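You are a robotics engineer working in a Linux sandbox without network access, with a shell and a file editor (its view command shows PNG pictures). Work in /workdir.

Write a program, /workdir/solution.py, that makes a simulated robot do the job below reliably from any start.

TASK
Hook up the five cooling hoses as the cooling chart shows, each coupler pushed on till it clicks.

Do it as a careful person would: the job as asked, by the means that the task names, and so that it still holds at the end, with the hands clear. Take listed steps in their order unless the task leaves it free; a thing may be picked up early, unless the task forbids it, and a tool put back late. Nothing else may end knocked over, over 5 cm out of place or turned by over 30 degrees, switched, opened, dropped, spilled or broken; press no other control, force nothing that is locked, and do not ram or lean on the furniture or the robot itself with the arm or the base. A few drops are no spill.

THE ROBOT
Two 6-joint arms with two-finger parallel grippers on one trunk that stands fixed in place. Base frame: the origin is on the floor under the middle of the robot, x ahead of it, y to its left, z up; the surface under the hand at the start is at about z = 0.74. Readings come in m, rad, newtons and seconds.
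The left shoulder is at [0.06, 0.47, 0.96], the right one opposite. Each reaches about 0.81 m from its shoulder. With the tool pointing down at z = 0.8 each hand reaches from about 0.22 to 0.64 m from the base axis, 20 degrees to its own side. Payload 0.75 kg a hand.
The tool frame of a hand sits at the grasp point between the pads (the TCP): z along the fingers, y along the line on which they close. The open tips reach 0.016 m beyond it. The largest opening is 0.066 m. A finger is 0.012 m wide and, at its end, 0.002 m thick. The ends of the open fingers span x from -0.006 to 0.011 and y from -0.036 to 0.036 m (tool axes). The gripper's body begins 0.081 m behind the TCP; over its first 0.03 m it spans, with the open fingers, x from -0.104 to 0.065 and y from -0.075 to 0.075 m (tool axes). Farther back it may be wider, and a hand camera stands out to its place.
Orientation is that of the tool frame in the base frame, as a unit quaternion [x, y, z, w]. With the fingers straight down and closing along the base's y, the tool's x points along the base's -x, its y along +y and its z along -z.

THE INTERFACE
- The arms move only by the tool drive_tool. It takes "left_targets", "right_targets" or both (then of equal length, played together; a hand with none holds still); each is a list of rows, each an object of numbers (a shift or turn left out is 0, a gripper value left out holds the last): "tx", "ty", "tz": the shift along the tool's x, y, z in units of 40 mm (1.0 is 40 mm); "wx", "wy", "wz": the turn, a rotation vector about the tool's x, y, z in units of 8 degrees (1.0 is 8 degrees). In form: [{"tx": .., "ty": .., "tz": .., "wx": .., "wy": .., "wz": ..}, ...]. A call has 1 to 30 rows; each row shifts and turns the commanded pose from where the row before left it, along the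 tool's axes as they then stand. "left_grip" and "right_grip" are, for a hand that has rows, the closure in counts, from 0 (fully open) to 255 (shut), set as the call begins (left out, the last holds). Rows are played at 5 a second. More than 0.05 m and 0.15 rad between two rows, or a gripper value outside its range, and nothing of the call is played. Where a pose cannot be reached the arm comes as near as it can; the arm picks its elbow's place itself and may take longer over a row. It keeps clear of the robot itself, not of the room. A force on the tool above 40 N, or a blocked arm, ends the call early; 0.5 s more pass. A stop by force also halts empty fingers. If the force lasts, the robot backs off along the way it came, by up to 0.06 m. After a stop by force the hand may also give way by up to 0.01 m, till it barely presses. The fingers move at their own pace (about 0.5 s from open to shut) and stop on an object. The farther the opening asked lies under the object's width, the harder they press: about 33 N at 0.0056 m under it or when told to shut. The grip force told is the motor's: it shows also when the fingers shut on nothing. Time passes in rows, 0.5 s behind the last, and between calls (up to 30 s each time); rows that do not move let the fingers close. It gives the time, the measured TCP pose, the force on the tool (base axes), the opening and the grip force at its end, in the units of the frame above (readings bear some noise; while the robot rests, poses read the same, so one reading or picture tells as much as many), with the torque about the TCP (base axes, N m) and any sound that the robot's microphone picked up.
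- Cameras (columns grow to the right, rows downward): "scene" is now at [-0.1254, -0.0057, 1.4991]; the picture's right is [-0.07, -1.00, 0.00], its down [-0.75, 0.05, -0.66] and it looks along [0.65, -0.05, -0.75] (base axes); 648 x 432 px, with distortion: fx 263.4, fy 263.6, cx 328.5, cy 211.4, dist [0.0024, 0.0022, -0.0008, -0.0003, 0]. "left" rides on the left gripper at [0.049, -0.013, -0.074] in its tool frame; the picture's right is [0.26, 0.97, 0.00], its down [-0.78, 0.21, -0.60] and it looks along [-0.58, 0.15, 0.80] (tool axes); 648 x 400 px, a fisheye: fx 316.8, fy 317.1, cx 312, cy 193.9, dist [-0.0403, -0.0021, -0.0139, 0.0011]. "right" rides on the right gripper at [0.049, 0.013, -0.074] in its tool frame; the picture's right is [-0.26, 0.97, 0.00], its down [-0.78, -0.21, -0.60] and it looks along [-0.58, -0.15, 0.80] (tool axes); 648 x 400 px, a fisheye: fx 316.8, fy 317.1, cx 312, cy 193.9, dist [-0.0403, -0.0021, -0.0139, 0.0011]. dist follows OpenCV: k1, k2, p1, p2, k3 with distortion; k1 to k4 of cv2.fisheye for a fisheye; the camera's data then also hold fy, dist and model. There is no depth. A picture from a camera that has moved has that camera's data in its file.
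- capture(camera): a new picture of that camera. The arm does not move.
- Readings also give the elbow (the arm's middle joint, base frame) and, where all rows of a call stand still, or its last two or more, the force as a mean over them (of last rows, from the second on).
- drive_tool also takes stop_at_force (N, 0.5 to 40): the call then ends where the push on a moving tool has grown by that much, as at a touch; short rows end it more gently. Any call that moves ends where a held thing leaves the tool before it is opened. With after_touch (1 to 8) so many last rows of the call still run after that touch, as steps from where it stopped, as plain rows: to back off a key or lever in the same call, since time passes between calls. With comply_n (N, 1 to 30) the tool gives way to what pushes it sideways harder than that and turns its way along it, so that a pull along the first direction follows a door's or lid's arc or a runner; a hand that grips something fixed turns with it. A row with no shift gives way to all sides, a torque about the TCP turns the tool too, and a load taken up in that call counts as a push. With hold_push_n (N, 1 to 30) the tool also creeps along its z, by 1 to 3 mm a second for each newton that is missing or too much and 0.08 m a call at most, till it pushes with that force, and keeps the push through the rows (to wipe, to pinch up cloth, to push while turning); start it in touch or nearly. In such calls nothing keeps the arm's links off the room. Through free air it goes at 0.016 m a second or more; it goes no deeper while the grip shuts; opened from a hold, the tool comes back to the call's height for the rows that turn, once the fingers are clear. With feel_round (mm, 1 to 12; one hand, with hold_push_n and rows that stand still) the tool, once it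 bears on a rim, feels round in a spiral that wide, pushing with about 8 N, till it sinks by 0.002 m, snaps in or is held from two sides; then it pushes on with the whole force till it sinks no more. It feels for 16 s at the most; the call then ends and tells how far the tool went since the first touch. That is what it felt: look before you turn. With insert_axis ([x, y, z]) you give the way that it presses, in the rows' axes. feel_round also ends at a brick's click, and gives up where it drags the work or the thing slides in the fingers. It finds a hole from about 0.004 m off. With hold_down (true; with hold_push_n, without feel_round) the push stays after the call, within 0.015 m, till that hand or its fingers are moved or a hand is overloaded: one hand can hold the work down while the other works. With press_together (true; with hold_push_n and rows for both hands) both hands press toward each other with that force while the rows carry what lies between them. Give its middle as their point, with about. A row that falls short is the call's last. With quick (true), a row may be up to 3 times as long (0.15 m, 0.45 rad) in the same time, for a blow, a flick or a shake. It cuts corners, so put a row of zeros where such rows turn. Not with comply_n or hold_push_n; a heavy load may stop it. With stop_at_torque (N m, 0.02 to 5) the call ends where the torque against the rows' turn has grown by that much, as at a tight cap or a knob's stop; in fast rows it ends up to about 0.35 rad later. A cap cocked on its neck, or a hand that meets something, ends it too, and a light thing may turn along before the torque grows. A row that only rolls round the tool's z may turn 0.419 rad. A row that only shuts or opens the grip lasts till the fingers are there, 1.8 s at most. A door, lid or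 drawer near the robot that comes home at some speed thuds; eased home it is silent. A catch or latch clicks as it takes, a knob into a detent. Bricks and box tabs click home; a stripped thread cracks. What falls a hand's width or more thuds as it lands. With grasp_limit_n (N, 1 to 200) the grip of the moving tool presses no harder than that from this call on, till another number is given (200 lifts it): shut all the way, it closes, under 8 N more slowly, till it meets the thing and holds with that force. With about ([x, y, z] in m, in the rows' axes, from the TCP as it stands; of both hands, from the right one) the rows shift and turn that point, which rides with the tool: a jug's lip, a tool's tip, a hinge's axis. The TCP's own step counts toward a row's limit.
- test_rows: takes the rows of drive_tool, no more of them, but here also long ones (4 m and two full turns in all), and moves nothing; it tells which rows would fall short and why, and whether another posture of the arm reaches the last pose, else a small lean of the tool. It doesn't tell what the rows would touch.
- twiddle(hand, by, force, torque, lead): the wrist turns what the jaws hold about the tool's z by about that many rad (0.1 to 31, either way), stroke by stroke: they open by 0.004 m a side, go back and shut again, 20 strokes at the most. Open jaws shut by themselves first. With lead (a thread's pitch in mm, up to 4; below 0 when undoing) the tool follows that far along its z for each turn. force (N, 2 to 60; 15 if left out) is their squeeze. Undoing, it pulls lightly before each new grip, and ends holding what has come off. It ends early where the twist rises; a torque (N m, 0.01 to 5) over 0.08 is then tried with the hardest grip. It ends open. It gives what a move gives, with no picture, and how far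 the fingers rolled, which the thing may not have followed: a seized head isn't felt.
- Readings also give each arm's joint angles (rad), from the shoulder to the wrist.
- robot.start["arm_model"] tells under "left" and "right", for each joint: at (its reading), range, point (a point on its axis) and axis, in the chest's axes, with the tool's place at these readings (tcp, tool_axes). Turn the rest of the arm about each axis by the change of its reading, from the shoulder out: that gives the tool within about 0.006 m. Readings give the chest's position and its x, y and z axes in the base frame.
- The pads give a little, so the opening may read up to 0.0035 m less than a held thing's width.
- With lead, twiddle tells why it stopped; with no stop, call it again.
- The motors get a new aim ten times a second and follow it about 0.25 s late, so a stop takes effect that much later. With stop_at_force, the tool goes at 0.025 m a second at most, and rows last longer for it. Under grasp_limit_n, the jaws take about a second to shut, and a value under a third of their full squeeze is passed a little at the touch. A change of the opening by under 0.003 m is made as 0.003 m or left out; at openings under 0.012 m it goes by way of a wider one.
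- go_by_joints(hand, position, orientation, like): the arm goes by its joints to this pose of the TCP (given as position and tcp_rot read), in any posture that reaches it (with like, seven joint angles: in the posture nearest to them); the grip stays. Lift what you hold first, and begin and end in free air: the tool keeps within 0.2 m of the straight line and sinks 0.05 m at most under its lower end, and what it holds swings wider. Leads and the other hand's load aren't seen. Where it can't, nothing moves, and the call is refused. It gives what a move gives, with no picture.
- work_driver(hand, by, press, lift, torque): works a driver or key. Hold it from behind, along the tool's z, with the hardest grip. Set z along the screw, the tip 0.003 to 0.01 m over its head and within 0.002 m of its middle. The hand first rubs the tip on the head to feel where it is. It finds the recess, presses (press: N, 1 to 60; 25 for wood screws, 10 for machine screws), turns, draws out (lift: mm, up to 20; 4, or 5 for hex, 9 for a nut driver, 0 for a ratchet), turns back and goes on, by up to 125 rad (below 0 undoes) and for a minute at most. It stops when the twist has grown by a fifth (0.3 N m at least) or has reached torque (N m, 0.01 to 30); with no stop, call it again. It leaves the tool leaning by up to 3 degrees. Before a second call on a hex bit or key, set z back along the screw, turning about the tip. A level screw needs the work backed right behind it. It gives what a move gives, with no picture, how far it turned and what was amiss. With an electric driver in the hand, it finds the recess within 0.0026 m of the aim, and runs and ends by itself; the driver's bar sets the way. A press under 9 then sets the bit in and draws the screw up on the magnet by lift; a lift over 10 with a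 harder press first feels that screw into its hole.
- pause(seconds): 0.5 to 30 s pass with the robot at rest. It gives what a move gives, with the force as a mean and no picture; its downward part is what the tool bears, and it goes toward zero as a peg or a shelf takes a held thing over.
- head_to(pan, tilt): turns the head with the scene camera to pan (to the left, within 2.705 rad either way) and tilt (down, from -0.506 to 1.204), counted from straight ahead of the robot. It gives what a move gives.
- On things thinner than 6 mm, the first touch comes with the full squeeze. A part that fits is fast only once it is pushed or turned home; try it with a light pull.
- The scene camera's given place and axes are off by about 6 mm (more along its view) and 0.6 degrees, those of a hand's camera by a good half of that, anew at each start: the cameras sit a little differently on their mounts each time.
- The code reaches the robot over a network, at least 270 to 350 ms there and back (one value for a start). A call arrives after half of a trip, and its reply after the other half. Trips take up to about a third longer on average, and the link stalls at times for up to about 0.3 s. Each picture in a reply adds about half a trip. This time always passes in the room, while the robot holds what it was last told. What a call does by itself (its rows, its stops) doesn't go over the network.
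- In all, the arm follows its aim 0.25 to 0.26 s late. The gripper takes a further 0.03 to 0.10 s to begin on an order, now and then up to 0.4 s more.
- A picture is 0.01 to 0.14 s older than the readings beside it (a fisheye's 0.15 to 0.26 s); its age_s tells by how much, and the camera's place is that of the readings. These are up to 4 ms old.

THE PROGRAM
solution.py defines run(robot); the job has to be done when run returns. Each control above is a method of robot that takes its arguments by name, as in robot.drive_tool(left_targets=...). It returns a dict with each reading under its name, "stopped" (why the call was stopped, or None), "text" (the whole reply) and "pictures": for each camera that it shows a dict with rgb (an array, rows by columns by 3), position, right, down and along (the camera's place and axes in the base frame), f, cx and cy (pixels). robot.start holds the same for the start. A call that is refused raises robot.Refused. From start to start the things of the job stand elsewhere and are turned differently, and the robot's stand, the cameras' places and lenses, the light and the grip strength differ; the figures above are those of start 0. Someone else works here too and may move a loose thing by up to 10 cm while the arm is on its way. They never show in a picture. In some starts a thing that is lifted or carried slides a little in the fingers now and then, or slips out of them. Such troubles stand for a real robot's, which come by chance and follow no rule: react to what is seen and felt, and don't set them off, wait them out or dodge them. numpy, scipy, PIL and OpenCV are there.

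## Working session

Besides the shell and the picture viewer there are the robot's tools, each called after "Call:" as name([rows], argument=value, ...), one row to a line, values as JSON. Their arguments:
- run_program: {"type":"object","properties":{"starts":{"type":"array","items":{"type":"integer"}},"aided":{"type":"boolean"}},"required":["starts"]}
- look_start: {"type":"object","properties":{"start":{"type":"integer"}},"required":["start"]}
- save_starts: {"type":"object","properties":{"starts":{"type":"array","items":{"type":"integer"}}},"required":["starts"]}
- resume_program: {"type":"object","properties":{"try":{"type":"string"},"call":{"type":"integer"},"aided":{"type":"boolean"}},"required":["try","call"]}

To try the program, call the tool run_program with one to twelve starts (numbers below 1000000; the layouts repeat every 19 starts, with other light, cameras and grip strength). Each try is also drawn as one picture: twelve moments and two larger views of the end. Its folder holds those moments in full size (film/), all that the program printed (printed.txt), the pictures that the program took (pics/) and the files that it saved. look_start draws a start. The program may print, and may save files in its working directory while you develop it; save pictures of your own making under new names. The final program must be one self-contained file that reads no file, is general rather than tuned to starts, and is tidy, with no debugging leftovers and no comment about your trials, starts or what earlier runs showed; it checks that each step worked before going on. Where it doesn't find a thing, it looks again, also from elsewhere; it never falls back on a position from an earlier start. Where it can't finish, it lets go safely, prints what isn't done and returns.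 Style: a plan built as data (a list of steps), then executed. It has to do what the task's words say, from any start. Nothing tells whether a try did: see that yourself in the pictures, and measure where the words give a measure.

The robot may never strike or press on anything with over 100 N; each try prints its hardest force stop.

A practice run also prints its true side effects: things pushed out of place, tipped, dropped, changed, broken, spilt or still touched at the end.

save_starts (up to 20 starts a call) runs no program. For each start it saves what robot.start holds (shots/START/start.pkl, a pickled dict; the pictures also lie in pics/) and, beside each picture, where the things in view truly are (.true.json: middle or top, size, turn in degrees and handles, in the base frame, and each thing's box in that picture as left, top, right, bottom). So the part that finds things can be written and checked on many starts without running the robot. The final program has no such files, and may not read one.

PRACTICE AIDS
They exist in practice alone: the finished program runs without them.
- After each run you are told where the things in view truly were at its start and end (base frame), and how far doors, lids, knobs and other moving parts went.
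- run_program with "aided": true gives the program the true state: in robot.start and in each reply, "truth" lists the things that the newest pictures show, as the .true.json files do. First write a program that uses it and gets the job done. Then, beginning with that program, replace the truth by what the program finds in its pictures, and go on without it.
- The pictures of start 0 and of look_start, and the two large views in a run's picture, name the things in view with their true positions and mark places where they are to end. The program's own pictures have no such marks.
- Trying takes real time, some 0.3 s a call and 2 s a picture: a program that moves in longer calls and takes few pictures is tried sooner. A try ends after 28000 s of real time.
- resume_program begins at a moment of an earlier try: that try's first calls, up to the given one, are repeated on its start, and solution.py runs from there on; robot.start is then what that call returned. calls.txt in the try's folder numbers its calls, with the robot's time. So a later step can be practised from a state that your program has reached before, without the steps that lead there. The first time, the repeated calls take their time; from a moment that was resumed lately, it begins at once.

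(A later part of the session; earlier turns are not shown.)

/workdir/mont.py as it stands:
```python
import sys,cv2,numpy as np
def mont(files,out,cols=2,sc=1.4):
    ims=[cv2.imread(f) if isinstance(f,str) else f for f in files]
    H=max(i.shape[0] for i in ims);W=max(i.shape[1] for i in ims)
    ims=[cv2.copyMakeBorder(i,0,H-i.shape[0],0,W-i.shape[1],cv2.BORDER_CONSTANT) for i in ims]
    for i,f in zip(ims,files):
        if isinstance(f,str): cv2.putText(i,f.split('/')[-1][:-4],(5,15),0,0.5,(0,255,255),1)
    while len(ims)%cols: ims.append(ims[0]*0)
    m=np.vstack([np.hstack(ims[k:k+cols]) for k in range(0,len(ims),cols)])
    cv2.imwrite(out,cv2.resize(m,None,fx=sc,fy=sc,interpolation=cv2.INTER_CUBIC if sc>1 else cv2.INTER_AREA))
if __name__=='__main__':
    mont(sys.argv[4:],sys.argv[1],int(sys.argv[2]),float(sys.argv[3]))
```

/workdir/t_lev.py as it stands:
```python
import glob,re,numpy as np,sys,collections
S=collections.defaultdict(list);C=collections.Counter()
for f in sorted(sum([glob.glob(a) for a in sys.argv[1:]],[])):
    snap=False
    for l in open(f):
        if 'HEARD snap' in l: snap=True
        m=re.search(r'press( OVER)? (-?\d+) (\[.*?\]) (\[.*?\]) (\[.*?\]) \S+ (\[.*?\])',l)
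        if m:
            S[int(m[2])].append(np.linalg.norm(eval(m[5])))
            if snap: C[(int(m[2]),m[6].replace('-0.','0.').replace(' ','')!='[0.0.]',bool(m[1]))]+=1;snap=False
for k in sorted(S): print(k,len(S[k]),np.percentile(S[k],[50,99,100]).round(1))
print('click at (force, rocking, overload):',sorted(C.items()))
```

Call:
run_program(starts=[112,113,114,115,116,117,118,119,120,121,122,123])

```text
start 112: the program ran to its end; ended at 822 s after 402 calls; force stops 0; side effects: none; picture: runs/032_start112/film.png
truly, at the start (base frame, m): blue hose middle [0.385, 0.279, 0.746]; blue hose coupler middle [0.508, 0.308, 0.75], turned -102.0 degrees; blue hose coupler middle [0.486, 0.203, 0.75], turned -102.0 degrees; blue hose middle [0.38, -0.157, 0.746]; blue hose coupler middle [0.459, -0.057, 0.75], turned -63.0 degrees; blue hose coupler middle [0.506, -0.154, 0.75], turned -64.0 degrees; black hose middle [0.307, -0.414, 0.746]; black hose coupler middle [0.425, -0.369, 0.75], turned -94.0 degrees; black hose coupler middle [0.417, -0.477, 0.75], turned -94.0 degrees; red hose middle [0.299, 0.069, 0.746]; red hose coupler middle [0.42, 0.104, 0.75], turned -99.0 degrees; red hose coupler middle [0.403, -0.003, 0.75], turned -99.0 degrees; red hose middle [0.28, -0.191, 0.749]; red hose coupler middle [0.398, -0.138, 0.751], turned -88.0 degrees; red hose coupler middle [0.391, -0.239, 0.75], turned -87.0 degrees
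truly, at the end (base frame, m): blue hose middle [0.412, 0.077, 0.773]; blue hose coupler middle [0.526, 0.125, 0.785], turned -90.0 degrees; blue hose coupler middle [0.526, 0.025, 0.785], turned -90.0 degrees; blue hose middle [0.426, 0.049, 0.77]; blue hose coupler middle [0.526, 0.175, 0.785], turned -89.0 degrees; blue hose coupler middle [0.526, -0.075, 0.785], turned -90.0 degrees; black hose middle [0.416, -0.099, 0.764]; black hose coupler middle [0.526, -0.025, 0.785], turned -90.0 degrees; black hose coupler middle [0.525, -0.175, 0.785], turned -90.0 degrees; red hose middle [0.425, -0.25, 0.777]; red hose coupler middle [0.526, -0.125, 0.786], turned -89.0 degrees; red hose coupler middle [0.525, -0.375, 0.786], turned -91.0 degrees; red hose middle [0.413, -0.274, 0.767]; red hose coupler middle [0.526, -0.225, 0.785], turned -90.0 degrees; red hose coupler middle [0.526, -0.325, 0.786], turned -91.0 degrees
All five hoses are hooked up as the chart shows.

start 113: the program ran to its end; ended at 1091 s after 515 calls; force stops 0; side effects: none; picture: runs/032_start113/film.png
truly, at the start (base frame, m): blue hose middle [0.289, 0.358, 0.746]; blue hose coupler middle [0.416, 0.363, 0.75], turned -113.0 degrees; blue hose coupler middle [0.373, 0.263, 0.75], turned -113.0 degrees; blue hose middle [0.306, -0.082, 0.746]; blue hose coupler middle [0.429, -0.035, 0.75], turned -92.0 degrees; blue hose coupler middle [0.411, -0.143, 0.75], turned -90.0 degrees; black hose middle [0.288, -0.342, 0.746]; black hose coupler middle [0.389, -0.267, 0.75], turned -79.0 degrees; black hose coupler middle [0.411, -0.373, 0.75], turned -79.0 degrees; red hose middle [0.305, 0.082, 0.746]; red hose coupler middle [0.385, 0.18, 0.75], turned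 -65.0 degrees; red hose coupler middle [0.431, 0.082, 0.75], turned -65.0 degrees; red hose middle [0.294, -0.064, 0.749]; red hose coupler middle [0.395, 0.004, 0.75], turned -81.0 degrees; red hose coupler middle [0.416, -0.084, 0.75], turned -75.0 degrees
truly, at the end (base frame, m): blue hose middle [0.362, 0.174, 0.772]; blue hose coupler middle [0.476, 0.225, 0.785], turned -90.0 degrees; blue hose coupler middle [0.476, 0.125, 0.785], turned -90.0 degrees; blue hose middle [0.376, 0.149, 0.769]; blue hose coupler middle [0.475, 0.275, 0.784], turned -89.0 degrees; blue hose coupler middle [0.475, 0.025, 0.785], turned -91.0 degrees; black hose middle [0.366, 0.001, 0.764]; black hose coupler middle [0.476, 0.075, 0.785], turned -90.0 degrees; black hose coupler middle [0.476, -0.075, 0.785], turned -90.0 degrees; red hose middle [0.375, -0.149, 0.772]; red hose coupler middle [0.476, -0.025, 0.785], turned -89.0 degrees; red hose coupler middle [0.476, -0.275, 0.785], turned -92.0 degrees; red hose middle [0.362, -0.177, 0.776]; red hose coupler middle [0.476, -0.125, 0.786], turned -89.0 degrees; red hose coupler middle [0.476, -0.225, 0.786], turned -90.0 degrees
All five hoses are hooked up as the chart shows.

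start 114: the program ran to its end; ended at 856 s after 428 calls; force stops 0; side effects: none; picture: runs/032_start114/film.png
truly, at the start (base frame, m): blue hose middle [0.302, 0.373, 0.746]; blue hose coupler middle [0.389, 0.465, 0.75], turned -69.0 degrees; blue hose coupler middle [0.428, 0.364, 0.75], turned -69.0 degrees; blue hose middle [0.334, 0.041, 0.746]; blue hose coupler middle [0.395, 0.153, 0.75], turned -58.0 degrees; blue hose coupler middle [0.47, 0.043, 0.75], turned -66.0 degrees; black hose middle [0.383, -0.28, 0.746]; black hose coupler middle [0.453, -0.175, 0.75], turned -59.0 degrees; black hose coupler middle [0.509, -0.268, 0.75], turned -59.0 degrees; red hose middle [0.313, 0.184, 0.746]; red hose coupler middle [0.37, 0.297, 0.75], turned -53.0 degrees; red hose coupler middle [0.437, 0.212, 0.75], turned -54.0 degrees; red hose middle [0.296, -0.068, 0.751]; red hose coupler middle [0.367, 0.015, 0.751], turned 158.0 degrees; red hose coupler middle [0.393, -0.049, 0.75], turned 83.0 degrees
truly, at the end (base frame, m): blue hose middle [0.425, 0.251, 0.774]; blue hose coupler middle [0.526, 0.375, 0.785], turned -90.0 degrees; blue hose coupler middle [0.526, 0.125, 0.785], turned -91.0 degrees; blue hose middle [0.414, 0.274, 0.765]; blue hose coupler middle [0.526, 0.325, 0.785], turned -90.0 degrees; blue hose coupler middle [0.526, 0.225, 0.785], turned -90.0 degrees; black hose middle [0.416, 0.1, 0.764]; black hose coupler middle [0.526, 0.175, 0.785], turned -91.0 degrees; black hose coupler middle [0.526, 0.025, 0.785], turned -90.0 degrees; red hose middle [0.425, -0.05, 0.778]; red hose coupler middle [0.526, 0.075, 0.785], turned -90.0 degrees; red hose coupler middle [0.525, -0.175, 0.786], turned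 -91.0 degrees; red hose middle [0.414, -0.075, 0.769]; red hose coupler middle [0.526, -0.125, 0.785], turned 91.0 degrees; red hose coupler middle [0.526, -0.025, 0.785], turned 90.0 degrees
All five hoses are hooked up as the chart shows.

start 115: the program ran to its end; ended at 1189 s after 558 calls; force stops 2, the hardest at 40 N; side effects: none; picture: runs/032_start115/film.png
truly, at the start (base frame, m): blue hose middle [0.298, 0.319, 0.746]; blue hose coupler middle [0.393, 0.402, 0.75], turned -74.0 degrees; blue hose coupler middle [0.422, 0.298, 0.75], turned -74.0 degrees; blue hose middle [0.32, 0.047, 0.749]; blue hose coupler middle [0.435, 0.029, 0.75], turned -121.0 degrees; blue hose coupler middle [0.418, -0.015, 0.75], turned -99.0 degrees; black hose middle [0.343, -0.357, 0.746]; black hose coupler middle [0.461, -0.309, 0.75], turned -93.0 degrees; black hose coupler middle [0.454, -0.417, 0.75], turned -93.0 degrees; red hose middle [0.291, 0.137, 0.748]; red hose coupler middle [0.396, 0.215, 0.75], turned -73.0 degrees; red hose coupler middle [0.404, 0.121, 0.752], turned -68.0 degrees; red hose middle [0.295, -0.203, 0.746]; red hose coupler middle [0.392, -0.122, 0.75], turned -75.0 degrees; red hose coupler middle [0.419, -0.226, 0.75], turned -75.0 degrees
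truly, at the end (base frame, m): blue hose middle [0.362, 0.177, 0.774]; blue hose coupler middle [0.476, 0.225, 0.785], turned -90.0 degrees; blue hose coupler middle [0.476, 0.125, 0.785], turned -91.0 degrees; blue hose middle [0.376, 0.15, 0.77]; blue hose coupler middle [0.476, 0.275, 0.785], turned -89.0 degrees; blue hose coupler middle [0.476, 0.025, 0.785], turned -90.0 degrees; black hose middle [0.364, -0.002, 0.766]; black hose coupler middle [0.475, 0.074, 0.784], turned -89.0 degrees; black hose coupler middle [0.476, -0.075, 0.785], turned -92.0 degrees; red hose middle [0.163, 0.004, 0.659]; red hose coupler middle [0.284, 0.074, 0.751], turned 151.0 degrees; red hose middle [0.377, -0.15, 0.767]; red hose coupler middle [0.476, -0.025, 0.785], turned -89.0 degrees; red hose coupler middle [0.476, -0.275, 0.785], turned -91.0 degrees
Not done: 6-C

start 116: the program ran to its end; ended at 961 s after 472 calls; force stops 0; side effects: none; picture: runs/032_start116/film.png
truly, at the start (base frame, m): blue hose middle [0.323, 0.318, 0.746]; blue hose coupler middle [0.449, 0.319, 0.75], turned -115.0 degrees; blue hose coupler middle [0.404, 0.221, 0.75], turned -115.0 degrees; blue hose middle [0.327, -0.02, 0.749]; blue hose coupler middle [0.446, -0.014, 0.75], turned -113.0 degrees; blue hose coupler middle [0.427, -0.09, 0.75], turned -102.0 degrees; black hose middle [0.337, -0.364, 0.746]; black hose coupler middle [0.458, -0.329, 0.75], turned -99.0 degrees; black hose coupler middle [0.441, -0.436, 0.75], turned -99.0 degrees; red hose middle [0.358, -0.006, 0.746]; red hose coupler middle [0.466, 0.059, 0.75], turned -84.0 degrees; red hose coupler middle [0.477, -0.049, 0.75], turned -84.0 degrees; red hose middle [0.378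, -0.179, 0.746]; red hose coupler middle [0.504, -0.173, 0.75], turned -113.0 degrees; red hose coupler middle [0.463, -0.272, 0.75], turned -113.0 degrees
truly, at the end (base frame, m): blue hose middle [0.426, 0.098, 0.772]; blue hose coupler middle [0.525, 0.225, 0.785], turned -88.0 degrees; blue hose coupler middle [0.526, -0.025, 0.785], turned -90.0 degrees; blue hose middle [0.412, 0.126, 0.776]; blue hose coupler middle [0.525, 0.175, 0.786], turned -90.0 degrees; blue hose coupler middle [0.526, 0.075, 0.786], turned -90.0 degrees; black hose middle [0.416, -0.05, 0.764]; black hose coupler middle [0.526, 0.025, 0.785], turned -89.0 degrees; black hose coupler middle [0.526, -0.125, 0.785], turned -89.0 degrees; red hose middle [0.414, -0.225, 0.765]; red hose coupler middle [0.526, -0.175, 0.785], turned -89.0 degrees; red hose coupler middle [0.526, -0.275, 0.785], turned -90.0 degrees; red hose middle [0.426, -0.2, 0.774]; red hose coupler middle [0.526, -0.075, 0.785], turned -90.0 degrees; red hose coupler middle [0.526, -0.325, 0.785], turned -90.0 degrees
All five hoses are hooked up as the chart shows.

start 117: the program ran to its end; ended at 844 s after 422 calls; force stops 0; side effects: none; picture: runs/032_start117/film.png
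truly, at the start (base frame, m): blue hose middle [0.273, 0.393, 0.746]; blue hose coupler middle [0.398, 0.378, 0.75], turned -122.0 degrees; blue hose coupler middle [0.341, 0.286, 0.75], turned -122.0 degrees; blue hose middle [0.329, -0.01, 0.746]; blue hose coupler middle [0.422, 0.06, 0.75], turned -85.0 degrees; blue hose coupler middle [0.461, -0.051, 0.75], turned -88.0 degrees; black hose middle [0.329, -0.363, 0.746]; black hose coupler middle [0.448, -0.32, 0.75], turned -95.0 degrees; black hose coupler middle [0.438, -0.427, 0.75], turned -95.0 degrees; red hose middle [0.259, 0.203, 0.746]; red hose coupler middle [0.385, 0.211, 0.75], turned -112.0 degrees; red hose coupler middle [0.345, 0.111, 0.75], turned -112.0 degrees; red hose middle [0.322, -0.012, 0.752]; red hose coupler middle [0.454, 0.002, 0.75], turned -107.0 degrees; red hose coupler middle [0.407, -0.1, 0.75], turned -107.0 degrees
truly, at the end (base frame, m): blue hose middle [0.362, 0.177, 0.775]; blue hose coupler middle [0.475, 0.225, 0.786], turned -90.0 degrees; blue hose coupler middle [0.476, 0.125, 0.786], turned -91.0 degrees; blue hose middle [0.376, 0.149, 0.772]; blue hose coupler middle [0.475, 0.275, 0.785], turned -88.0 degrees; blue hose coupler middle [0.476, 0.026, 0.786], turned -91.0 degrees; black hose middle [0.366, 0.001, 0.764]; black hose coupler middle [0.476, 0.076, 0.785], turned -91.0 degrees; black hose coupler middle [0.476, -0.075, 0.785], turned -90.0 degrees; red hose middle [0.375, -0.149, 0.775]; red hose coupler middle [0.476, -0.025, 0.785], turned -90.0 degrees; red hose coupler middle [0.475, -0.275, 0.786], turned -91.0 degrees; red hose middle [0.364, -0.175, 0.765]; red hose coupler middle [0.476, -0.125, 0.785], turned -90.0 degrees; red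 hose coupler middle [0.476, -0.225, 0.785], turned -90.0 degrees
All five hoses are hooked up as the chart shows.

start 118: the program ran to its end; ended at 919 s after 442 calls; force stops 0; side effects: none; picture: runs/032_start118/film.png
truly, at the start (base frame, m): blue hose middle [0.307, 0.284, 0.746]; blue hose coupler middle [0.385, 0.383, 0.75], turned -63.0 degrees; blue hose coupler middle [0.434, 0.287, 0.75], turned -63.0 degrees; blue hose middle [0.293, -0.093, 0.749]; blue hose coupler middle [0.403, -0.033, 0.75], turned -86.0 degrees; blue hose coupler middle [0.411, -0.14, 0.75], turned -87.0 degrees; black hose middle [0.333, -0.359, 0.746]; black hose coupler middle [0.437, -0.287, 0.75], turned -81.0 degrees; black hose coupler middle [0.454, -0.394, 0.75], turned -81.0 degrees; red hose middle [0.304, 0.089, 0.746]; red hose coupler middle [0.389, 0.183, 0.75], turned -67.0 degrees; red hose coupler middle [0.431, 0.083, 0.75], turned -67.0 degrees; red hose middle [0.307, -0.165, 0.746]; red hose coupler middle [0.409, -0.09, 0.75], turned -79.0 degrees; red hose coupler middle [0.429, -0.196, 0.75], turned -79.0 degrees
truly, at the end (base frame, m): blue hose middle [0.376, 0.149, 0.769]; blue hose coupler middle [0.476, 0.275, 0.785], turned -89.0 degrees; blue hose coupler middle [0.476, 0.025, 0.785], turned -91.0 degrees; blue hose middle [0.362, 0.178, 0.773]; blue hose coupler middle [0.476, 0.225, 0.785], turned -90.0 degrees; blue hose coupler middle [0.476, 0.125, 0.785], turned -90.0 degrees; black hose middle [0.366, 0.001, 0.763]; black hose coupler middle [0.476, 0.075, 0.785], turned -91.0 degrees; black hose coupler middle [0.476, -0.075, 0.785], turned -90.0 degrees; red hose middle [0.376, -0.149, 0.771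]; red hose coupler middle [0.476, -0.025, 0.785], turned -89.0 degrees; red hose coupler middle [0.476, -0.275, 0.785], turned -91.0 degrees; red hose middle [0.362, -0.178, 0.774]; red hose coupler middle [0.476, -0.125, 0.786], turned -89.0 degrees; red hose coupler middle [0.476, -0.225, 0.785], turned -90.0 degrees
All five hoses are hooked up as the chart shows.

start 119: the program ran to its end; ended at 949 s after 448 calls; force stops 0; side effects: none; picture: runs/032_start119/film.png
truly, at the start (base frame, m): blue hose middle [0.411, 0.326, 0.746]; blue hose coupler middle [0.537, 0.307, 0.75], turned -124.0 degrees; blue hose coupler middle [0.477, 0.217, 0.75], turned -124.0 degrees; blue hose middle [0.37, -0.109, 0.746]; blue hose coupler middle [0.497, -0.093, 0.75], turned -109.0 degrees; blue hose coupler middle [0.461, -0.195, 0.75], turned -107.0 degrees; black hose middle [0.283, -0.32, 0.746]; black hose coupler middle [0.408, -0.303, 0.75], turned -107.0 degrees; black hose coupler middle [0.376, -0.406, 0.75], turned -107.0 degrees; red hose middle [0.313, 0.094, 0.746]; red hose coupler middle [0.423, 0.157, 0.75], turned -86.0 degrees; red hose coupler middle [0.431, 0.049, 0.75], turned -86.0 degrees; red hose middle [0.322, -0.174, 0.749]; red hose coupler middle [0.445, -0.143, 0.75], turned -101.0 degrees; red hose coupler middle [0.423, -0.249, 0.75], turned -102.0 degrees
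truly, at the end (base frame, m): blue hose middle [0.425, 0.1, 0.777]; blue hose coupler middle [0.526, 0.225, 0.785], turned -89.0 degrees; blue hose coupler middle [0.526, -0.025, 0.785], turned -90.0 degrees; blue hose middle [0.414, 0.125, 0.765]; blue hose coupler middle [0.526, 0.175, 0.785], turned -90.0 degrees; blue hose coupler middle [0.526, 0.075, 0.785], turned -91.0 degrees; black hose middle [0.416, -0.049, 0.766]; black hose coupler middle [0.526, 0.025, 0.785], turned -91.0 degrees; black hose coupler middle [0.526, -0.125, 0.785], turned -90.0 degrees; red hose middle [0.425, -0.201, 0.776]; red hose coupler middle [0.526, -0.075, 0.786], turned -89.0 degrees; red hose coupler middle [0.526, -0.325, 0.785], turned -90.0 degrees; red hose middle [0.414, -0.224, 0.766]; red hose coupler middle [0.526, -0.175, 0.785], turned -90.0 degrees; red hose coupler middle [0.525, -0.275, 0.785], turned -90.0 degrees
All five hoses are hooked up as the chart shows.

start 120: the program ran to its end; ended at 1006 s after 486 calls; force stops 0; side effects: none; picture: runs/032_start120/film.png
truly, at the start (base frame, m): blue hose middle [0.263, 0.192, 0.749]; blue hose coupler middle [0.375, 0.247, 0.75], turned -87.0 degrees; blue hose coupler middle [0.38, 0.154, 0.751], turned -84.0 degrees; blue hose middle [0.357, -0.083, 0.75]; blue hose coupler middle [0.447, 0.001, 0.75], turned -75.0 degrees; blue hose coupler middle [0.486, -0.1, 0.75], turned -74.0 degrees; black hose middle [0.365, -0.392, 0.746]; black hose coupler middle [0.458, -0.305, 0.75], turned -72.0 degrees; black hose coupler middle [0.491, -0.408, 0.75], turned -72.0 degrees; red hose middle [0.359, 0.175, 0.746]; red hose coupler middle [0.483, 0.204, 0.75], turned -102.0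 degrees; red hose coupler middle [0.459, 0.099, 0.75], turned -100.0 degrees; red hose middle [0.368, -0.093, 0.746]; red hose coupler middle [0.494, -0.046, 0.75], turned -91.0 degrees; red hose coupler middle [0.468, -0.16, 0.75], turned -93.0 degrees
truly, at the end (base frame, m): blue hose middle [0.426, 0.099, 0.77]; blue hose coupler middle [0.526, 0.225, 0.785], turned -89.0 degrees; blue hose coupler middle [0.526, -0.025, 0.785], turned -91.0 degrees; blue hose middle [0.412, 0.127, 0.773]; blue hose coupler middle [0.526, 0.175, 0.785], turned -90.0 degrees; blue hose coupler middle [0.526, 0.075, 0.785], turned -90.0 degrees; black hose middle [0.416, -0.05, 0.763]; black hose coupler middle [0.526, 0.025, 0.785], turned -90.0 degrees; black hose coupler middle [0.526, -0.125, 0.785], turned -90.0 degrees; red hose middle [0.425, -0.2, 0.775]; red hose coupler middle [0.526, -0.075, 0.786], turned -90.0 degrees; red hose coupler middle [0.525, -0.325, 0.785], turned -90.0 degrees; red hose middle [0.414, -0.225, 0.765]; red hose coupler middle [0.526, -0.175, 0.785], turned -90.0 degrees; red hose coupler middle [0.525, -0.276, 0.786], turned -89.0 degrees
All five hoses are hooked up as the chart shows.

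start 121: the program ran to its end; ended at 897 s after 442 calls; force stops 0; side effects: none; picture: runs/032_start121/film.png
truly, at the start (base frame, m): blue hose middle [0.433, 0.334, 0.746]; blue hose coupler middle [0.559, 0.329, 0.75], turned -117.0 degrees; blue hose coupler middle [0.509, 0.233, 0.75], turned -117.0 degrees; blue hose middle [0.396, -0.18, 0.746]; blue hose coupler middle [0.513, -0.133, 0.75], turned -94.0 degrees; blue hose coupler middle [0.507, -0.241, 0.75], turned -94.0 degrees; black hose middle [0.328, -0.327, 0.746]; black hose coupler middle [0.433, -0.257, 0.75], turned -82.0 degrees; black hose coupler middle [0.449, -0.364, 0.75], turned -82.0 degrees; red hose middle [0.375, 0.0, 0.746]; red hose coupler middle [0.449, 0.102, 0.75], turned -61.0 degrees; red hose coupler middle [0.501, 0.007, 0.75], turned -61.0 degrees; red hose middle [0.286, -0.141, 0.749]; red hose coupler middle [0.398, -0.106, 0.75], turned -102.0 degrees; red hose coupler middle [0.4, -0.2, 0.751], turned -95.0 degrees
truly, at the end (base frame, m): blue hose middle [0.412, 0.075, 0.771]; blue hose coupler middle [0.526, 0.125, 0.785], turned -90.0 degrees; blue hose coupler middle [0.526, 0.025, 0.786], turned -90.0 degrees; blue hose middle [0.428, 0.05, 0.766]; blue hose coupler middle [0.526, 0.175, 0.785], turned -90.0 degrees; blue hose coupler middle [0.526, -0.075, 0.785], turned -90.0 degrees; black hose middle [0.415, -0.1, 0.767]; black hose coupler middle [0.526, -0.025, 0.785], turned -89.0 degrees; black hose coupler middle [0.526, -0.175, 0.785], turned -89.0 degrees; red hose middle [0.412, -0.277, 0.775]; red hose coupler middle [0.526, -0.225, 0.786], turned -89.0 degrees; red hose coupler middle [0.526, -0.325, 0.786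], turned -90.0 degrees; red hose middle [0.426, -0.25, 0.772]; red hose coupler middle [0.526, -0.125, 0.786], turned -89.0 degrees; red hose coupler middle [0.526, -0.375, 0.785], turned -91.0 degrees
All five hoses are hooked up as the chart shows.

start 122: the program ran to its end; ended at 1065 s after 508 calls; force stops 1, the hardest at 40 N; side effects: none; picture: runs/032_start122/film.png
truly, at the start (base frame, m): blue hose middle [0.4, 0.4, 0.746]; blue hose coupler middle [0.515, 0.453, 0.75], turned -91.0 degrees; blue hose coupler middle [0.514, 0.345, 0.75], turned -91.0 degrees; blue hose middle [0.398, 0.052, 0.746]; blue hose coupler middle [0.51, 0.112, 0.75], turned -87.0 degrees; blue hose coupler middle [0.515, 0.004, 0.75], turned -87.0 degrees; black hose middle [0.38, -0.164, 0.746]; black hose coupler middle [0.498, -0.112, 0.75], turned -90.0 degrees; black hose coupler middle [0.491, -0.219, 0.75], turned -91.0 degrees; red hose middle [0.377, 0.232, 0.746]; red hose coupler middle [0.49, 0.288, 0.75], turned -89.0 degrees; red hose coupler middle [0.492, 0.18, 0.75], turned -89.0 degrees; red hose middle [0.372, -0.151, 0.749]; red hose coupler middle [0.453, -0.061, 0.75], turned -69.0 degrees; red hose coupler middle [0.503, -0.155, 0.75], turned -70.0 degrees
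truly, at the end (base frame, m): blue hose middle [0.426, 0.2, 0.77]; blue hose coupler middle [0.526, 0.325, 0.785], turned -89.0 degrees; blue hose coupler middle [0.525, 0.076, 0.785], turned -91.0 degrees; blue hose middle [0.412, 0.228, 0.773]; blue hose coupler middle [0.526, 0.275, 0.785], turned -90.0 degrees; blue hose coupler middle [0.526, 0.175, 0.785], turned -90.0 degrees; black hose middle [0.416, 0.051, 0.763]; black hose coupler middle [0.526, 0.125, 0.785], turned -90.0 degrees; black hose coupler middle [0.526, -0.025, 0.785], turned -90.0 degrees; red hose middle [0.426, -0.098, 0.77]; red hose coupler middle [0.526, 0.025, 0.785], turned -89.0 degrees; red hose coupler middle [0.526, -0.224, 0.785], turned -91.0 degrees; red hose middle [0.412, -0.127, 0.774]; red hose coupler middle [0.526, -0.075, 0.786], turned -89.0 degrees; red hose coupler middle [0.526, -0.175, 0.785], turned -89.0 degrees
All five hoses are hooked up as the chart shows.

start 123: the program ran to its end; ended at 898 s after 425 calls; force stops 0; side effects: none; picture: runs/032_start123/film.png
truly, at the start (base frame, m): blue hose middle [0.364, 0.36, 0.746]; blue hose coupler middle [0.488, 0.384, 0.75], turned -104.0 degrees; blue hose coupler middle [0.462, 0.28, 0.75], turned -104.0 degrees; blue hose middle [0.291, -0.135, 0.749]; blue hose coupler middle [0.409, -0.102, 0.75], turned -100.0 degrees; blue hose coupler middle [0.4, -0.201, 0.75], turned -98.0 degrees; black hose middle [0.306, -0.37, 0.746]; black hose coupler middle [0.431, -0.354, 0.75], turned -108.0 degrees; black hose coupler middle [0.398, -0.457, 0.75], turned -108.0 degrees; red hose middle [0.326, 0.107, 0.746]; red hose coupler middle [0.435, 0.17, 0.75], turned -85.0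 degrees; red hose coupler middle [0.444, 0.063, 0.75], turned -85.0 degrees; red hose middle [0.274, -0.198, 0.746]; red hose coupler middle [0.392, -0.154, 0.75], turned -95.0 degrees; red hose coupler middle [0.383, -0.262, 0.75], turned -95.0 degrees
truly, at the end (base frame, m): blue hose middle [0.362, 0.127, 0.775]; blue hose coupler middle [0.475, 0.175, 0.786], turned -90.0 degrees; blue hose coupler middle [0.476, 0.075, 0.786], turned -90.0 degrees; blue hose middle [0.376, 0.1, 0.771]; blue hose coupler middle [0.476, 0.225, 0.785], turned -89.0 degrees; blue hose coupler middle [0.476, -0.025, 0.785], turned -90.0 degrees; black hose middle [0.366, -0.051, 0.766]; black hose coupler middle [0.476, 0.025, 0.785], turned -90.0 degrees; black hose coupler middle [0.476, -0.125, 0.785], turned -89.0 degrees; red hose middle [0.363, -0.226, 0.769]; red hose coupler middle [0.476, -0.175, 0.785], turned -90.0 degrees; red hose coupler middle [0.476, -0.275, 0.785], turned -90.0 degrees; red hose middle [0.377, -0.2, 0.765]; red hose coupler middle [0.476, -0.075, 0.785], turned -88.0 degrees; red hose coupler middle [0.476, -0.325, 0.785], turned -91.0 degrees
All five hoses are hooked up as the chart shows.
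```

```bash
cd /workdir && grep -E "PRINT|STOPPED|pushed F|OVER|MOVE|survey|PLUG|thud|pop|EMPTY" runs/032_start115/dbg.txt | cut -c1-250
```

```text
[21 39s p6] survey b[(410,406,14),(442,302,14)] b[(434,-14,-7),(450,28,-29)] r[(412,220,14),(422,126,22)] r[(434,-222,14),(406,-118,14)] k[(470,-416,-7),(476,-308,-7)]
[21 39s p6] MOVE 0 25.3 left pick:(450,28,-29),10 lift: let_down:(391,452,-18) put_down:(431,557,0)
[43 101s p9] survey b[(374,452,-14),(428,548,-14)] b[(410,406,14),(440,302,14)] r[(386,174,105),(420,174,52)] r[(434,-224,14),(406,-118,14)] k[(470,-416,-7),(476,-308,-7)]
[43 101s p9] MOVE 1 22.1 right pick:(406,-118,14),20 lift: let_down:(406,-143,-20) plug:4
[55 144s p11] PLUG 4 right [0.09 0.17] lever 0.447
[82 194s p14] survey b[(374,452,-14),(428,548,-14)] b[(410,406,14),(440,302,14)] r['4',(394,-142,-29)]0.01 r[(386,174,105),(420,174,52)]0.01 k[(470,-416,-7),(476,-308,-7)]
[82 194s p14] MOVE 1 0.0 right pick:(394,-142,-29),20 plug:D
[90 212s p16] PLUG D right [0. 0.] lever 0.197
[115 254s p19] survey r['4','D'] b[(374,452,-14),(428,548,-14)] b[(412,406,14),(440,302,14)] r[(388,174,105),(420,174,52)] k[(470,-416,-7),(474,-308,-7)]
[115 254s p19] MOVE 1 20.1 left pick:(420,174,52),15 lift: let_down:(390,2,-18) put_down:(430,107,0)
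[137 306s p22] survey r['4','D'] b[(372,452,-14),(428,548,-14)] b[(436,328,22),None] r[(396,294,-75),None] r[(408,406,22),None] k[(470,-416,-7),(474,-308,-7)]
[137 306s p22] MOVE 2 26.3 left pick:(396,294,-75),20 lift: let_down:(390,122,17) put_down:(430,17,0)
[139 318s p23] PRINT pick: the coupler isn't where it lay
[145 327s p24] survey r['4','D'] b[(374,452,-14),(428,548,-14)] b[(410,406,7),(430,346,22)] r[(350,296,-67),None] k[(470,-416,-7),(474,-308,-7)]
[145 327s p24] MOVE 2 21.2 left pick:(350,296,-67),30 lift: let_down:(390,122,17) put_down:(430,17,0)
[147 338s p25] PRINT pick: the coupler isn't where it lay
[153 348s p26] survey r['4','D'] b[(374,452,-14),(428,548,-14)] b[(410,408,-7),(424,348,7)] r[(298,320,-67),None] k[(470,-416,-7),(476,-308,-7)]
[153 348s p26] MOVE 2 23.2 left pick:(298,320,-67),0 lift: let_down:(390,122,17) put_down:(430,17,0)
[155 359s p27] PRINT pick: the coupler looks different from near by
[161 367s p28] survey r['4','D'] b[(374,452,-14),(428,548,-14)] b[(410,408,-7),(424,348,7)] r[(306,321,-21),None] r[(292,308,-82),None] k[(470,-416,-7),(474,-308,-7)]
[161 367s p28] MOVE 2 32.1 left pick:(306,321,-21),0 lift: let_down:(390,122,17) put_down:(430,17,0)
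[163 377s p29] PRINT pick: the coupler isn't where it lay
[169 387s p30] survey r['4','D'] b[(374,452,-14),(428,548,-14)] b[(408,406,-7),(424,350,7)] r[(306,321,-21),None] r[(278,322,-75),None] k[(470,-416,-7),(474,-308,-7)]
[169 387s p30] MOVE 2 37.1 left pick:(306,321,-21),0 lift: let_down:(390,122,17) put_down:(430,17,0)
[171 397s p31] PRINT pick: the coupler isn't where it lay
[177 406s p32] survey r['4','D'] b[(374,452,-14),(428,548,-14)] b[(408,406,-14),(424,350,7)] r[(256,328,-75),None] k[(470,-416,-7),(474,-308,-7)]
[177 406s p32] MOVE 2 inf None 
[179 414s p33] survey r['4','D'] b[(372,454,-14),(428,550,-14)]0.04 b[(408,410,-7),None]0.04 b[(424,352,7),None] r[(254,330,-82),None] k[(468,-412,0),(474,-306,-7)]
[179 414s p33] MOVE 2 inf None 
[181 422s p34] survey r['4','D'] b[(374,450,-14),(428,546,-14)] b[(410,404,-14),(426,348,7)] r[(254,324,-82),None] k[(468,-418,-7),(474,-308,0)]
[181 422s p34] MOVE 2 inf None 
[183 430s p35] survey r['4','D'] b[(372,450,-14),(428,546,-14)]0.05 b[(408,406,-7),None]0.05 b[(424,348,7),None] r[(254,326,-82),None] k[(474,-306,0),(468,-416,-7)]
[183 430s p35] MOVE 2 inf None 
[185 439s p36] survey r['4','D'] r[(248,296,-37),None]
[185 439s p36] MOVE 2 inf None 
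[188 446s p37] survey r['4','D'] r[(526,-322,-14),(506,-330,172)]
[188 446s p37] MOVE 2 inf None 
[191 454s p38] survey r['4','D']1.0 b[(430,348,7),(416,406,-7)] b[(380,454,-14),(434,546,-14)] r[(232,310,-67),None]
[191 454s p38] MOVE 2 inf None 
[194 463s p39] survey r['4','D'] r[(510,-280,0),None] k[(464,-430,-7),(470,-322,0)]
[194 463s p39] MOVE 2 14.8 right pick:(510,-280,0),40 lift: let_down:(390,-58,17) put_down:(430,-163,0)
[197 472s p40] PRINT pick: the coupler isn't where it lay
[204 483s p41] survey r['4','D'] b[(374,452,-14),(428,548,-14)] b[(408,406,-14),(422,348,7)] r[(236,316,-90),None] k[(468,-414,0),(474,-308,-7)]
[204 483s p41] MOVE 2 inf None 
[206 491s p42] survey r['4','D'] b[(372,454,-14),(428,550,-14)] b[(408,408,-14),(424,352,7)] r[(236,318,-90),None] k[(468,-412,0),(474,-306,-7)]
[206 491s p42] MOVE 2 inf None 
[208 496s p43] survey r['4','D'] b[(374,450,-14),(428,546,-14)] b[(410,404,-14),(426,348,7)] r[(236,312,-90),None] k[(470,-418,-7),(476,-312,-7)]
[208 496s p43] MOVE 2 inf None 
[210 501s p44] survey r['4','D'] b[(372,450,-14),(428,546,-14)] b[(408,406,-7),(424,348,7)] r[(236,316,-90),None] k[(472,-306,0),(468,-416,-7)]
[210 501s p44] MOVE 2 inf None 
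[212 507s p45] survey r['4','D'] r[(198,266,90),None]
[212 507s p45] MOVE 2 inf None 
[215 513s p46] survey r['4','D'] r[(526,-324,-14),(500,-332,-180)]
[215 513s p46] MOVE 2 inf None 
[218 520s p47] survey r['4','D']1.0 b[(414,404,-14),(430,348,7)] b[(378,450,-22),(434,546,-14)]
[218 520s p47] MOVE 2 2.0 left pick:(430,348,7),20 lift: let_down:(406,147,20) plug:3
[230 541s p49] PRINT pick: the fingers didn't close on the ferrule
[238 553s p50] survey r['4','D'] b[(374,452,-14),(428,548,-14)] b[(414,418,0),(436,326,7)] k[(468,-416,-7),(474,-308,-7)]
[238 553s p50] MOVE 2 3.0 right pick:(468,-416,-7),15 lift: let_down:(381,27,17) plug:5
[251 591s p52] PLUG 5 right [0. 0.] lever 0.397
[277 635s p55] survey r['4','D'] b[(374,452,-14),(428,548,-14)] b[(414,418,0),(438,326,7)] k['5',(380,34,37)]
[277 635s p55] MOVE 2 0.2 left pick:(380,34,37),20 plug:2
[288 656s p57] PRINT pick: the fingers didn't close on the ferrule
[295 666s p58] survey r['4','D'] b[(374,452,-14),(428,548,-14)] b[(414,418,0),(436,326,7)] r[(338,54,29),None] k['5',(388,40,37)]
[295 666s p58] MOVE 2 1.8 left pick:(388,40,37),15 plug:2
[303 684s p60] PLUG 2 left [ 0. -0.] lever 0.393
[329 730s p63] survey k['2','5'] r['4','D'] b[(374,452,-14),(428,548,-14)] b[(414,420,0),(438,326,7)] r[(336,56,37),None]
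[329 730s p63] MOVE 2 14.1 right pick:(336,56,37),20 lift: let_down:(405,-243,-20) plug:6
[340 755s p65] PRINT pick: the fingers didn't close on the ferrule
[347 766s p66] survey k['2','5'] r['4','D'] b[(374,452,-14),(428,548,-14)] b[(414,418,0),(436,326,7)] r[(346,56,29),None]
[347 766s p66] MOVE 2 15.8 right pick:(346,56,29),25 lift: let_down:(405,-243,-20) plug:6
[356 788s p68] STOPPED stopped in row 7 (right hand): the force on the tool passed its limit at 40 N (the readings are from after the stop); the commanded pose is now the measured one
[356 788s p68] PRINT lift: the coupler slipped or caught on something
[365 803s p69] survey k['2','5'] r['4','D'] b[(428,548,-14),(374,452,-14)] b[(414,418,0),(436,326,7)] r[(346,42,22),None]
[365 803s p69] MOVE 2 14.1 right pick:(346,42,22),20 lift: let_down:(405,-243,-20) plug:6
[374 825s p71] STOPPED stopped in row 9 (right hand): the held thing left the tool; the commanded pose is now the measured one
[374 825s p71] HEARD thud
[374 825s p71] PRINT lift: the coupler slipped or caught on something
[381 835s p72] survey k['2','5'] r['4','D'] b[(428,548,-14),(374,452,-14)] b[(414,418,0),(436,326,7)] r[(328,-60,-14),None]
[381 835s p72] MOVE 2 10.3 left pick:(428,548,-14),20 lift: let_down:(406,137,-24) plug:A
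[394 873s p74] PLUG A left [ 0.05 -0.  ] lever 0.193
[418 911s p77] survey k['2','5'] r['4','D'] b['A',(426,52,-45)] b[(414,418,0),(436,326,7)] r[(328,-60,-14),None]
[418 911s p77] MOVE 2 0.1 left pick:(426,52,-45),20 plug:3
[426 927s p79] PLUG 3 left [ 0.09 -0.17] lever 0.443
[452 974s p82] survey b['A','3'] k['2','5'] r['4','D'] b[(414,418,0),(438,326,7)] r[(328,-60,-14),None]
[452 974s p82] MOVE 2 14.5 left pick:(414,418,0),15 lift: let_down:(406,147,-13) plug:B
[464 1008s p84] PLUG B left [ 0. -0.] lever 0.243
[489 1048s p87] survey b['A','3'] k['2','5'] r['4','D'] b['B',(394,126,-22)] r[(328,-60,-14),None]
[489 1048s p87] MOVE 2 0.1 left pick:(394,126,-22),20 plug:1
[497 1063s p89] PLUG 1 left [ 0. -0.] lever 0.343
[522 1107s p92] survey b['A','3'] b['B','1'] k['2','5'] r['4','D'] r[(328,-60,-14),None]
[522 1107s p92] MOVE 2 9.5 right pick:(328,-60,-14),15 lift: let_down:(406,-143,13) plug:C
[531 1128s p94] STOPPED stopped in row 23 (right hand): the force on the tool passed its limit at 40 N (the readings are from after the stop); the commanded pose is now the measured one
[531 1128s p94] PRINT lift: the coupler slipped or caught on something
[540 1147s p95] survey b['A','3'] b['B','1'] k['2','5'] r['4','D'] r[(298,78,37),None]
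[540 1147s p95] MOVE 2 inf None 
[542 1151s p96] survey b['A','3'] b['B','1'] k['2','5'] r['4','D'] r[(298,80,37),None]
[542 1151s p96] MOVE 2 inf None 
[544 1155s p97] survey b['A','3'] b['B','1'] k['2','5'] r['4','D'] r[(300,76,37),None]
[544 1155s p97] MOVE 2 inf None 
[546 1159s p98] survey b['A','3'] b['B','1'] k['2','5'] r['4','D'] r[(298,78,37),None]
[546 1159s p98] MOVE 2 inf None 
[548 1164s p99] survey b['A','3'] b['B','1'] k['2','5'] r['4','D'] r[(298,74,37),None]
[548 1164s p99] MOVE 2 inf None 
[551 1172s p100] survey b['A','3']1.0 b['B','1'] k['2','5'] r['4','D'] r[(300,70,37),None]
[551 1172s p100] MOVE 2 inf None 
[554 1178s p101] survey b['A','3']0.83 b['B','1'] k['2','5']1.0 r['4','D']1.0 r[(300,74,37),None]
[554 1178s p101] MOVE 2 inf None 
[557 1185s p102] survey b['A','3']1.0 b['B','1']1.0 k['2','5'] r['4','D']
[557 1185s p102] MOVE 2 inf None 
[558 1189s p102] PRINT hook_up: no way was found to go on
[558 1189s p102] PRINT Not done: 6-C
```

View /workdir/runs/032_start115/film.png

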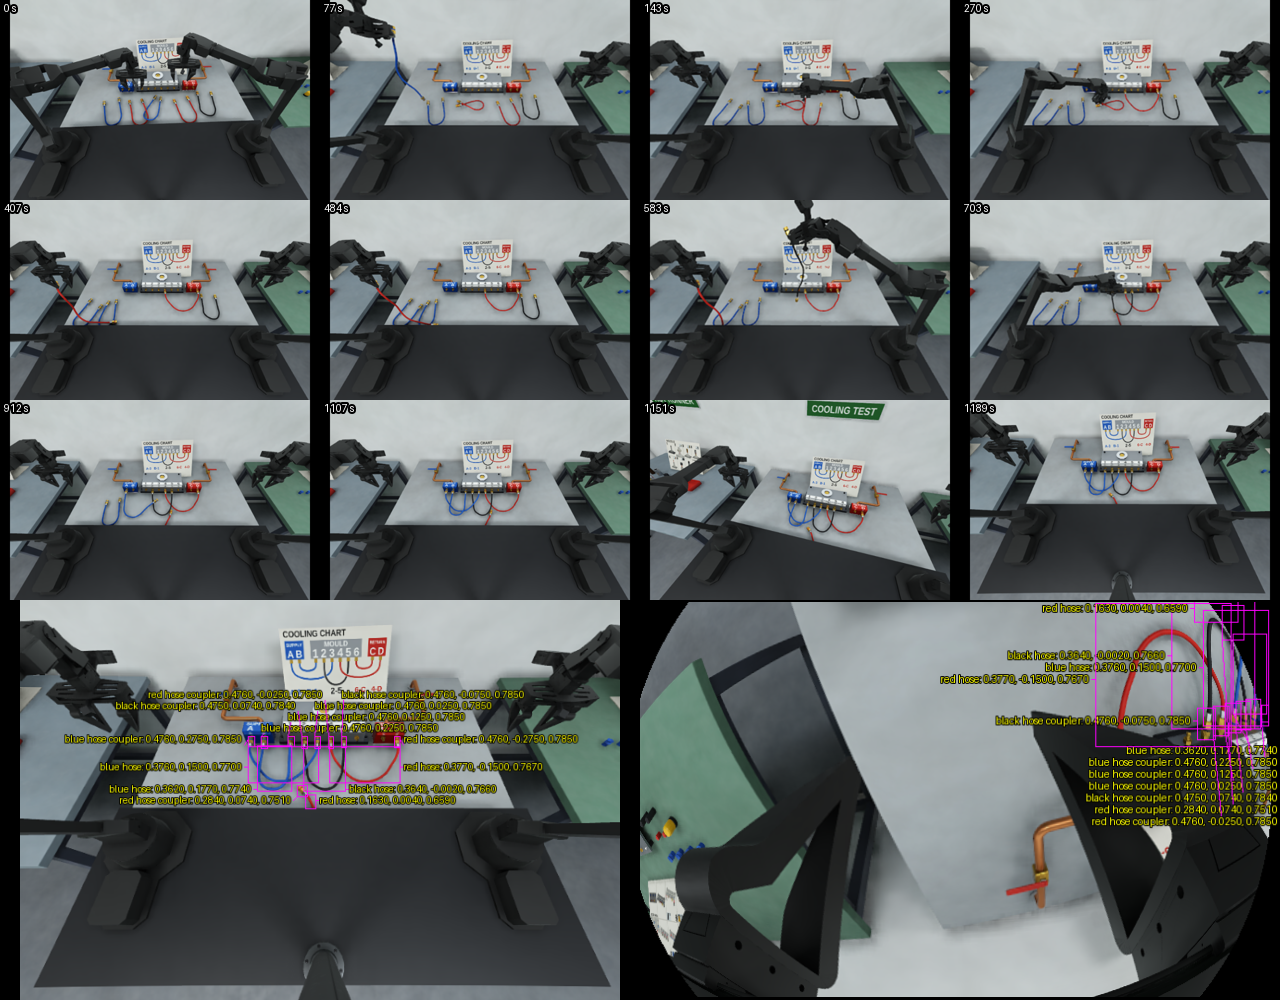

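```bash
cd /workdir && python3 t_lev.py 'runs/032*/dbg.txt'; for d in runs/032*; do [ $d = runs/032_start115 ] || grep -E "PRINT|STOPPED|pushed F|OVER|pop|EMPTY" $d/dbg.txt | grep -v "All five" | cut -c1-130 | sed "s|^|${d#runs/032_} |"; done
```

```text
-2 2 [14.9 18.9 19. ]
0 240 [ 8.7 16.6 18.7]
2 120 [11.3 19.1 19.2]
4 120 [15.4 23.9 25. ]
6 240 [20.4 30.8 34.7]
9 109 [20.  27.6 28.3]
10 8 [13.3 21.1 21.2]
12 126 [20.5 28.9 30. ]
14 6 [10.  14.6 14.6]
15 122 [19.4 27.5 28.1]
17 1 [28.6 28.6 28.6]
18 118 [16.5 26.9 27.4]
20 62 [16.4 24.3 24.5]
22 5 [17.3 22.6 22.8]
23 4 [13.4 15.9 15.9]
25 1 [12.5 12.5 12.5]
click at (force, rocking, overload): [((15, False, False), 1), ((17, False, False), 1), ((18, False, False), 60), ((20, False, False), 52), ((22, False, False), 4)]
start113 [29 65s p8] STOPPED stopped in row 5 (right hand): the held thing left the tool; the commanded pose is now the measured one
start113 [29 65s p8] PRINT pick: the coupler slipped or caught on something
start113 [297 682s p46] STOPPED stopped in row 5 (left hand): the held thing left the tool; the commanded pose is now the measured one
start113 [297 682s p46] PRINT pick: the coupler slipped or caught on something
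start116 [287 619s p41] pushed False
start116 [392 814s p55] STOPPED stopped in row 5 (right hand): the held thing left the tool; the commanded pose is now the measured one
start116 [392 814s p55] PRINT lift: the coupler slipped or caught on something
start120 [103 249s p18] PRINT pick: the coupler looks different from near by
start120 [157 370s p23] pushed False
start121 [362 753s p54] STOPPED stopped in row 6 (right hand): the held thing left the tool; the commanded pose is now the measured one
start121 [362 753s p54] PRINT pick: the coupler slipped or caught on something
start122 [427 912s p63] STOPPED stopped in row 4 (right hand): the force on the tool passed its limit at 40 N (the readings are from after 
start122 [427 912s p63]     press OVER 20 [-29.4, 1.8, 0.2] [-0.8, 0.0, 0.7] [-5.0, -5.7, 0.7] 0.0108 [-0.  0.]
```

```bash
cd /workdir && awk '/^\[(11[5-9]|12[0-9]|13[0-9]|14[0-5]) /' runs/032_start115/dbg.txt | cut -c1-170; ls runs/032_start115/pics | grep png | sed -n 20,30p | tr '\n' ' '; ls runs/032_start115/film
```

```text
[115 254s p19] survey r['4','D'] b[(374,452,-14),(428,548,-14)] b[(412,406,14),(440,302,14)] r[(388,174,105),(420,174,52)] k[(470,-416,-7),(474,-308,-7)]
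[115 254s p19] MOVE 1 20.1 left pick:(420,174,52),15 lift: let_down:(390,2,-18) put_down:(430,107,0)
[116 265s p19]     move [-0.7, 0.7, 1.8] [0.3, 0.1, -0.1] 0.035 [0.0, 0.0, 0.0]
[117 265s p20]   fit r[419.4, 169.6, 748.8] yaw55.8 rise-6.4 roll4.2 s0.86
[117 265s p20]   fit r[419.5, 169.8, 748.5] yaw55.8 rise-6.3 roll4.4 s0.83
[118 267s p20]     move [-1.9, 2.9, -1.4] [0.4, 0.4, -0.2] 0.028 [1.0, -1.5, 0.7]
[119 267s p21]   fit r[419.0, 170.1, 748.8] yaw56.2 rise-6.4 roll5.8 s0.79
[120 270s p21]     move [-0.2, -1.6, 0.5] [0.2, 0.2, 0.0] 0.0218 [1.1, -0.4, 0.4]
[121 271s p21]     move [-0.6, -3.6, 5.1] [0.0, -0.0, -0.5] 0.0224 [1.1, -0.4, 0.4]
[122 272s p21]     grip 255 0.0109
[123 275s p21]     move [-0.8, 1.1, -0.3] [0.1, 0.3, 0.2] 0.0109 [1.1, -0.4, 0.4]
[123 275s p21] picked gap 0.0109
[123 275s p21]   lift
[124 280s p21]     move [0.8, 2.8, 9.6] [-0.9, -0.6, 0.3] 0.0109 [1.1, -0.4, 0.4]
[124 280s p21]   let_down
[125 283s p21]     move [1.3, 0.7, 1.4] [-0.2, -0.1, 0.1] 0.0109 [1.1, -0.4, 0.4]
[128 293s p21]     move [-0.8, 0.5, 0.0] [0.0, 0.4, -0.3] 0.0109 [1.1, -0.4, 0.4]
[128 293s p21]   put_down
[129 294s p21]     move [-0.4, 1.3, -0.8] [0.1, 0.6, -0.1] 0.0109 [1.4, -1.3, 0.9]
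[130 296s p21]     move [1.0, 0.2, 2.1] [0.1, 0.1, 0.3] 0.0109 [1.4, -1.3, 0.9]
[131 298s p21]     grip 148 0.028
[132 299s p21]     move [-0.3, -0.3, 1.1] [0.3, 0.4, 0.3] 0.028 [1.4, -1.3, 0.9]
[133 301s p21]     grip 0 0.0661
[134 302s p21]     move [1.6, -1.3, 0.9] [0.1, 0.1, -0.1] 0.0661 [1.4, -1.3, 0.9]
[137 306s p22] survey r['4','D'] b[(372,452,-14),(428,548,-14)] b[(436,328,22),None] r[(396,294,-75),None] r[(408,406,22),None] k[(470,-416,-7),(474,-308,-7)]
[137 306s p22] MOVE 2 26.3 left pick:(396,294,-75),20 lift: let_down:(390,122,17) put_down:(430,17,0)
[138 318s p22]     move [-1.6, 0.8, -0.1] [-0.1, 0.1, 0.2] 0.035 [0.0, 0.0, 0.0]
[139 318s p23]   fit r[398.5, 296.5, 749.8] yaw-78.8 rise-0.1 roll28.6 s0.06
[139 318s p23]   fit k[400.0, 302.7, 750.1] yaw-72.5 rise0.7 roll35.0 s0.05
[139 318s p23]   fit r[398.5, 296.5, 749.8] yaw-78.8 rise-0.1 roll28.6 s0.06
[139 318s p23]   fit k[400.0, 302.7, 750.1] yaw-72.5 rise0.7 roll35.0 s0.05
[139 318s p23] TROUBLE in pick the coupler isn't where it lay
[139 318s p23] PRINT pick: the coupler isn't where it lay
[139 318s p23]   release
[140 321s p23]     grip 148 0.028
[141 322s p23]     move [-2.5, -0.0, -0.9] [0.0, 0.2, -0.1] 0.028 [0.0, 0.0, 0.0]
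[142 324s p23]     grip 0 0.0661
[143 325s p23]     move [-2.2, 0.9, 0.5] [0.0, 0.0, -0.2] 0.0661 [0.0, 0.0, 0.0]
[145 327s p24] survey r['4','D'] b[(374,452,-14),(428,548,-14)] b[(410,406,7),(430,346,22)] r[(350,296,-67),None] k[(470,-416,-7),(474,-308,-7)]
[145 327s p24] MOVE 2 21.2 left pick:(350,296,-67),30 lift: let_down:(390,122,17) put_down:(430,17,0)
115_right.png 118_right.png 141_scene.png 143_left.png 145_left.png 166_scene.png 168_left.png 175_scene.png 177_left.png 184_scene.png 186_left.png 00_0s.png
01_77s.png
02_143s.png
03_270s.png
04_407s.png
05_484s.png
06_583s.png
07_703s.png
08_912s.png
09_1107s.png
10_1151s.png
11_1189s.png
```

```bash
cd /workdir && P=runs/032_start115/pics; F=($(ls $P/*.png | grep -v /000_)); python3 mont.py v/m.png 2 1 ${F[18]} ${F[19]} ${F[20]} ${F[21]} ${F[22]} ${F[24]}
```

```text
(no output)
```

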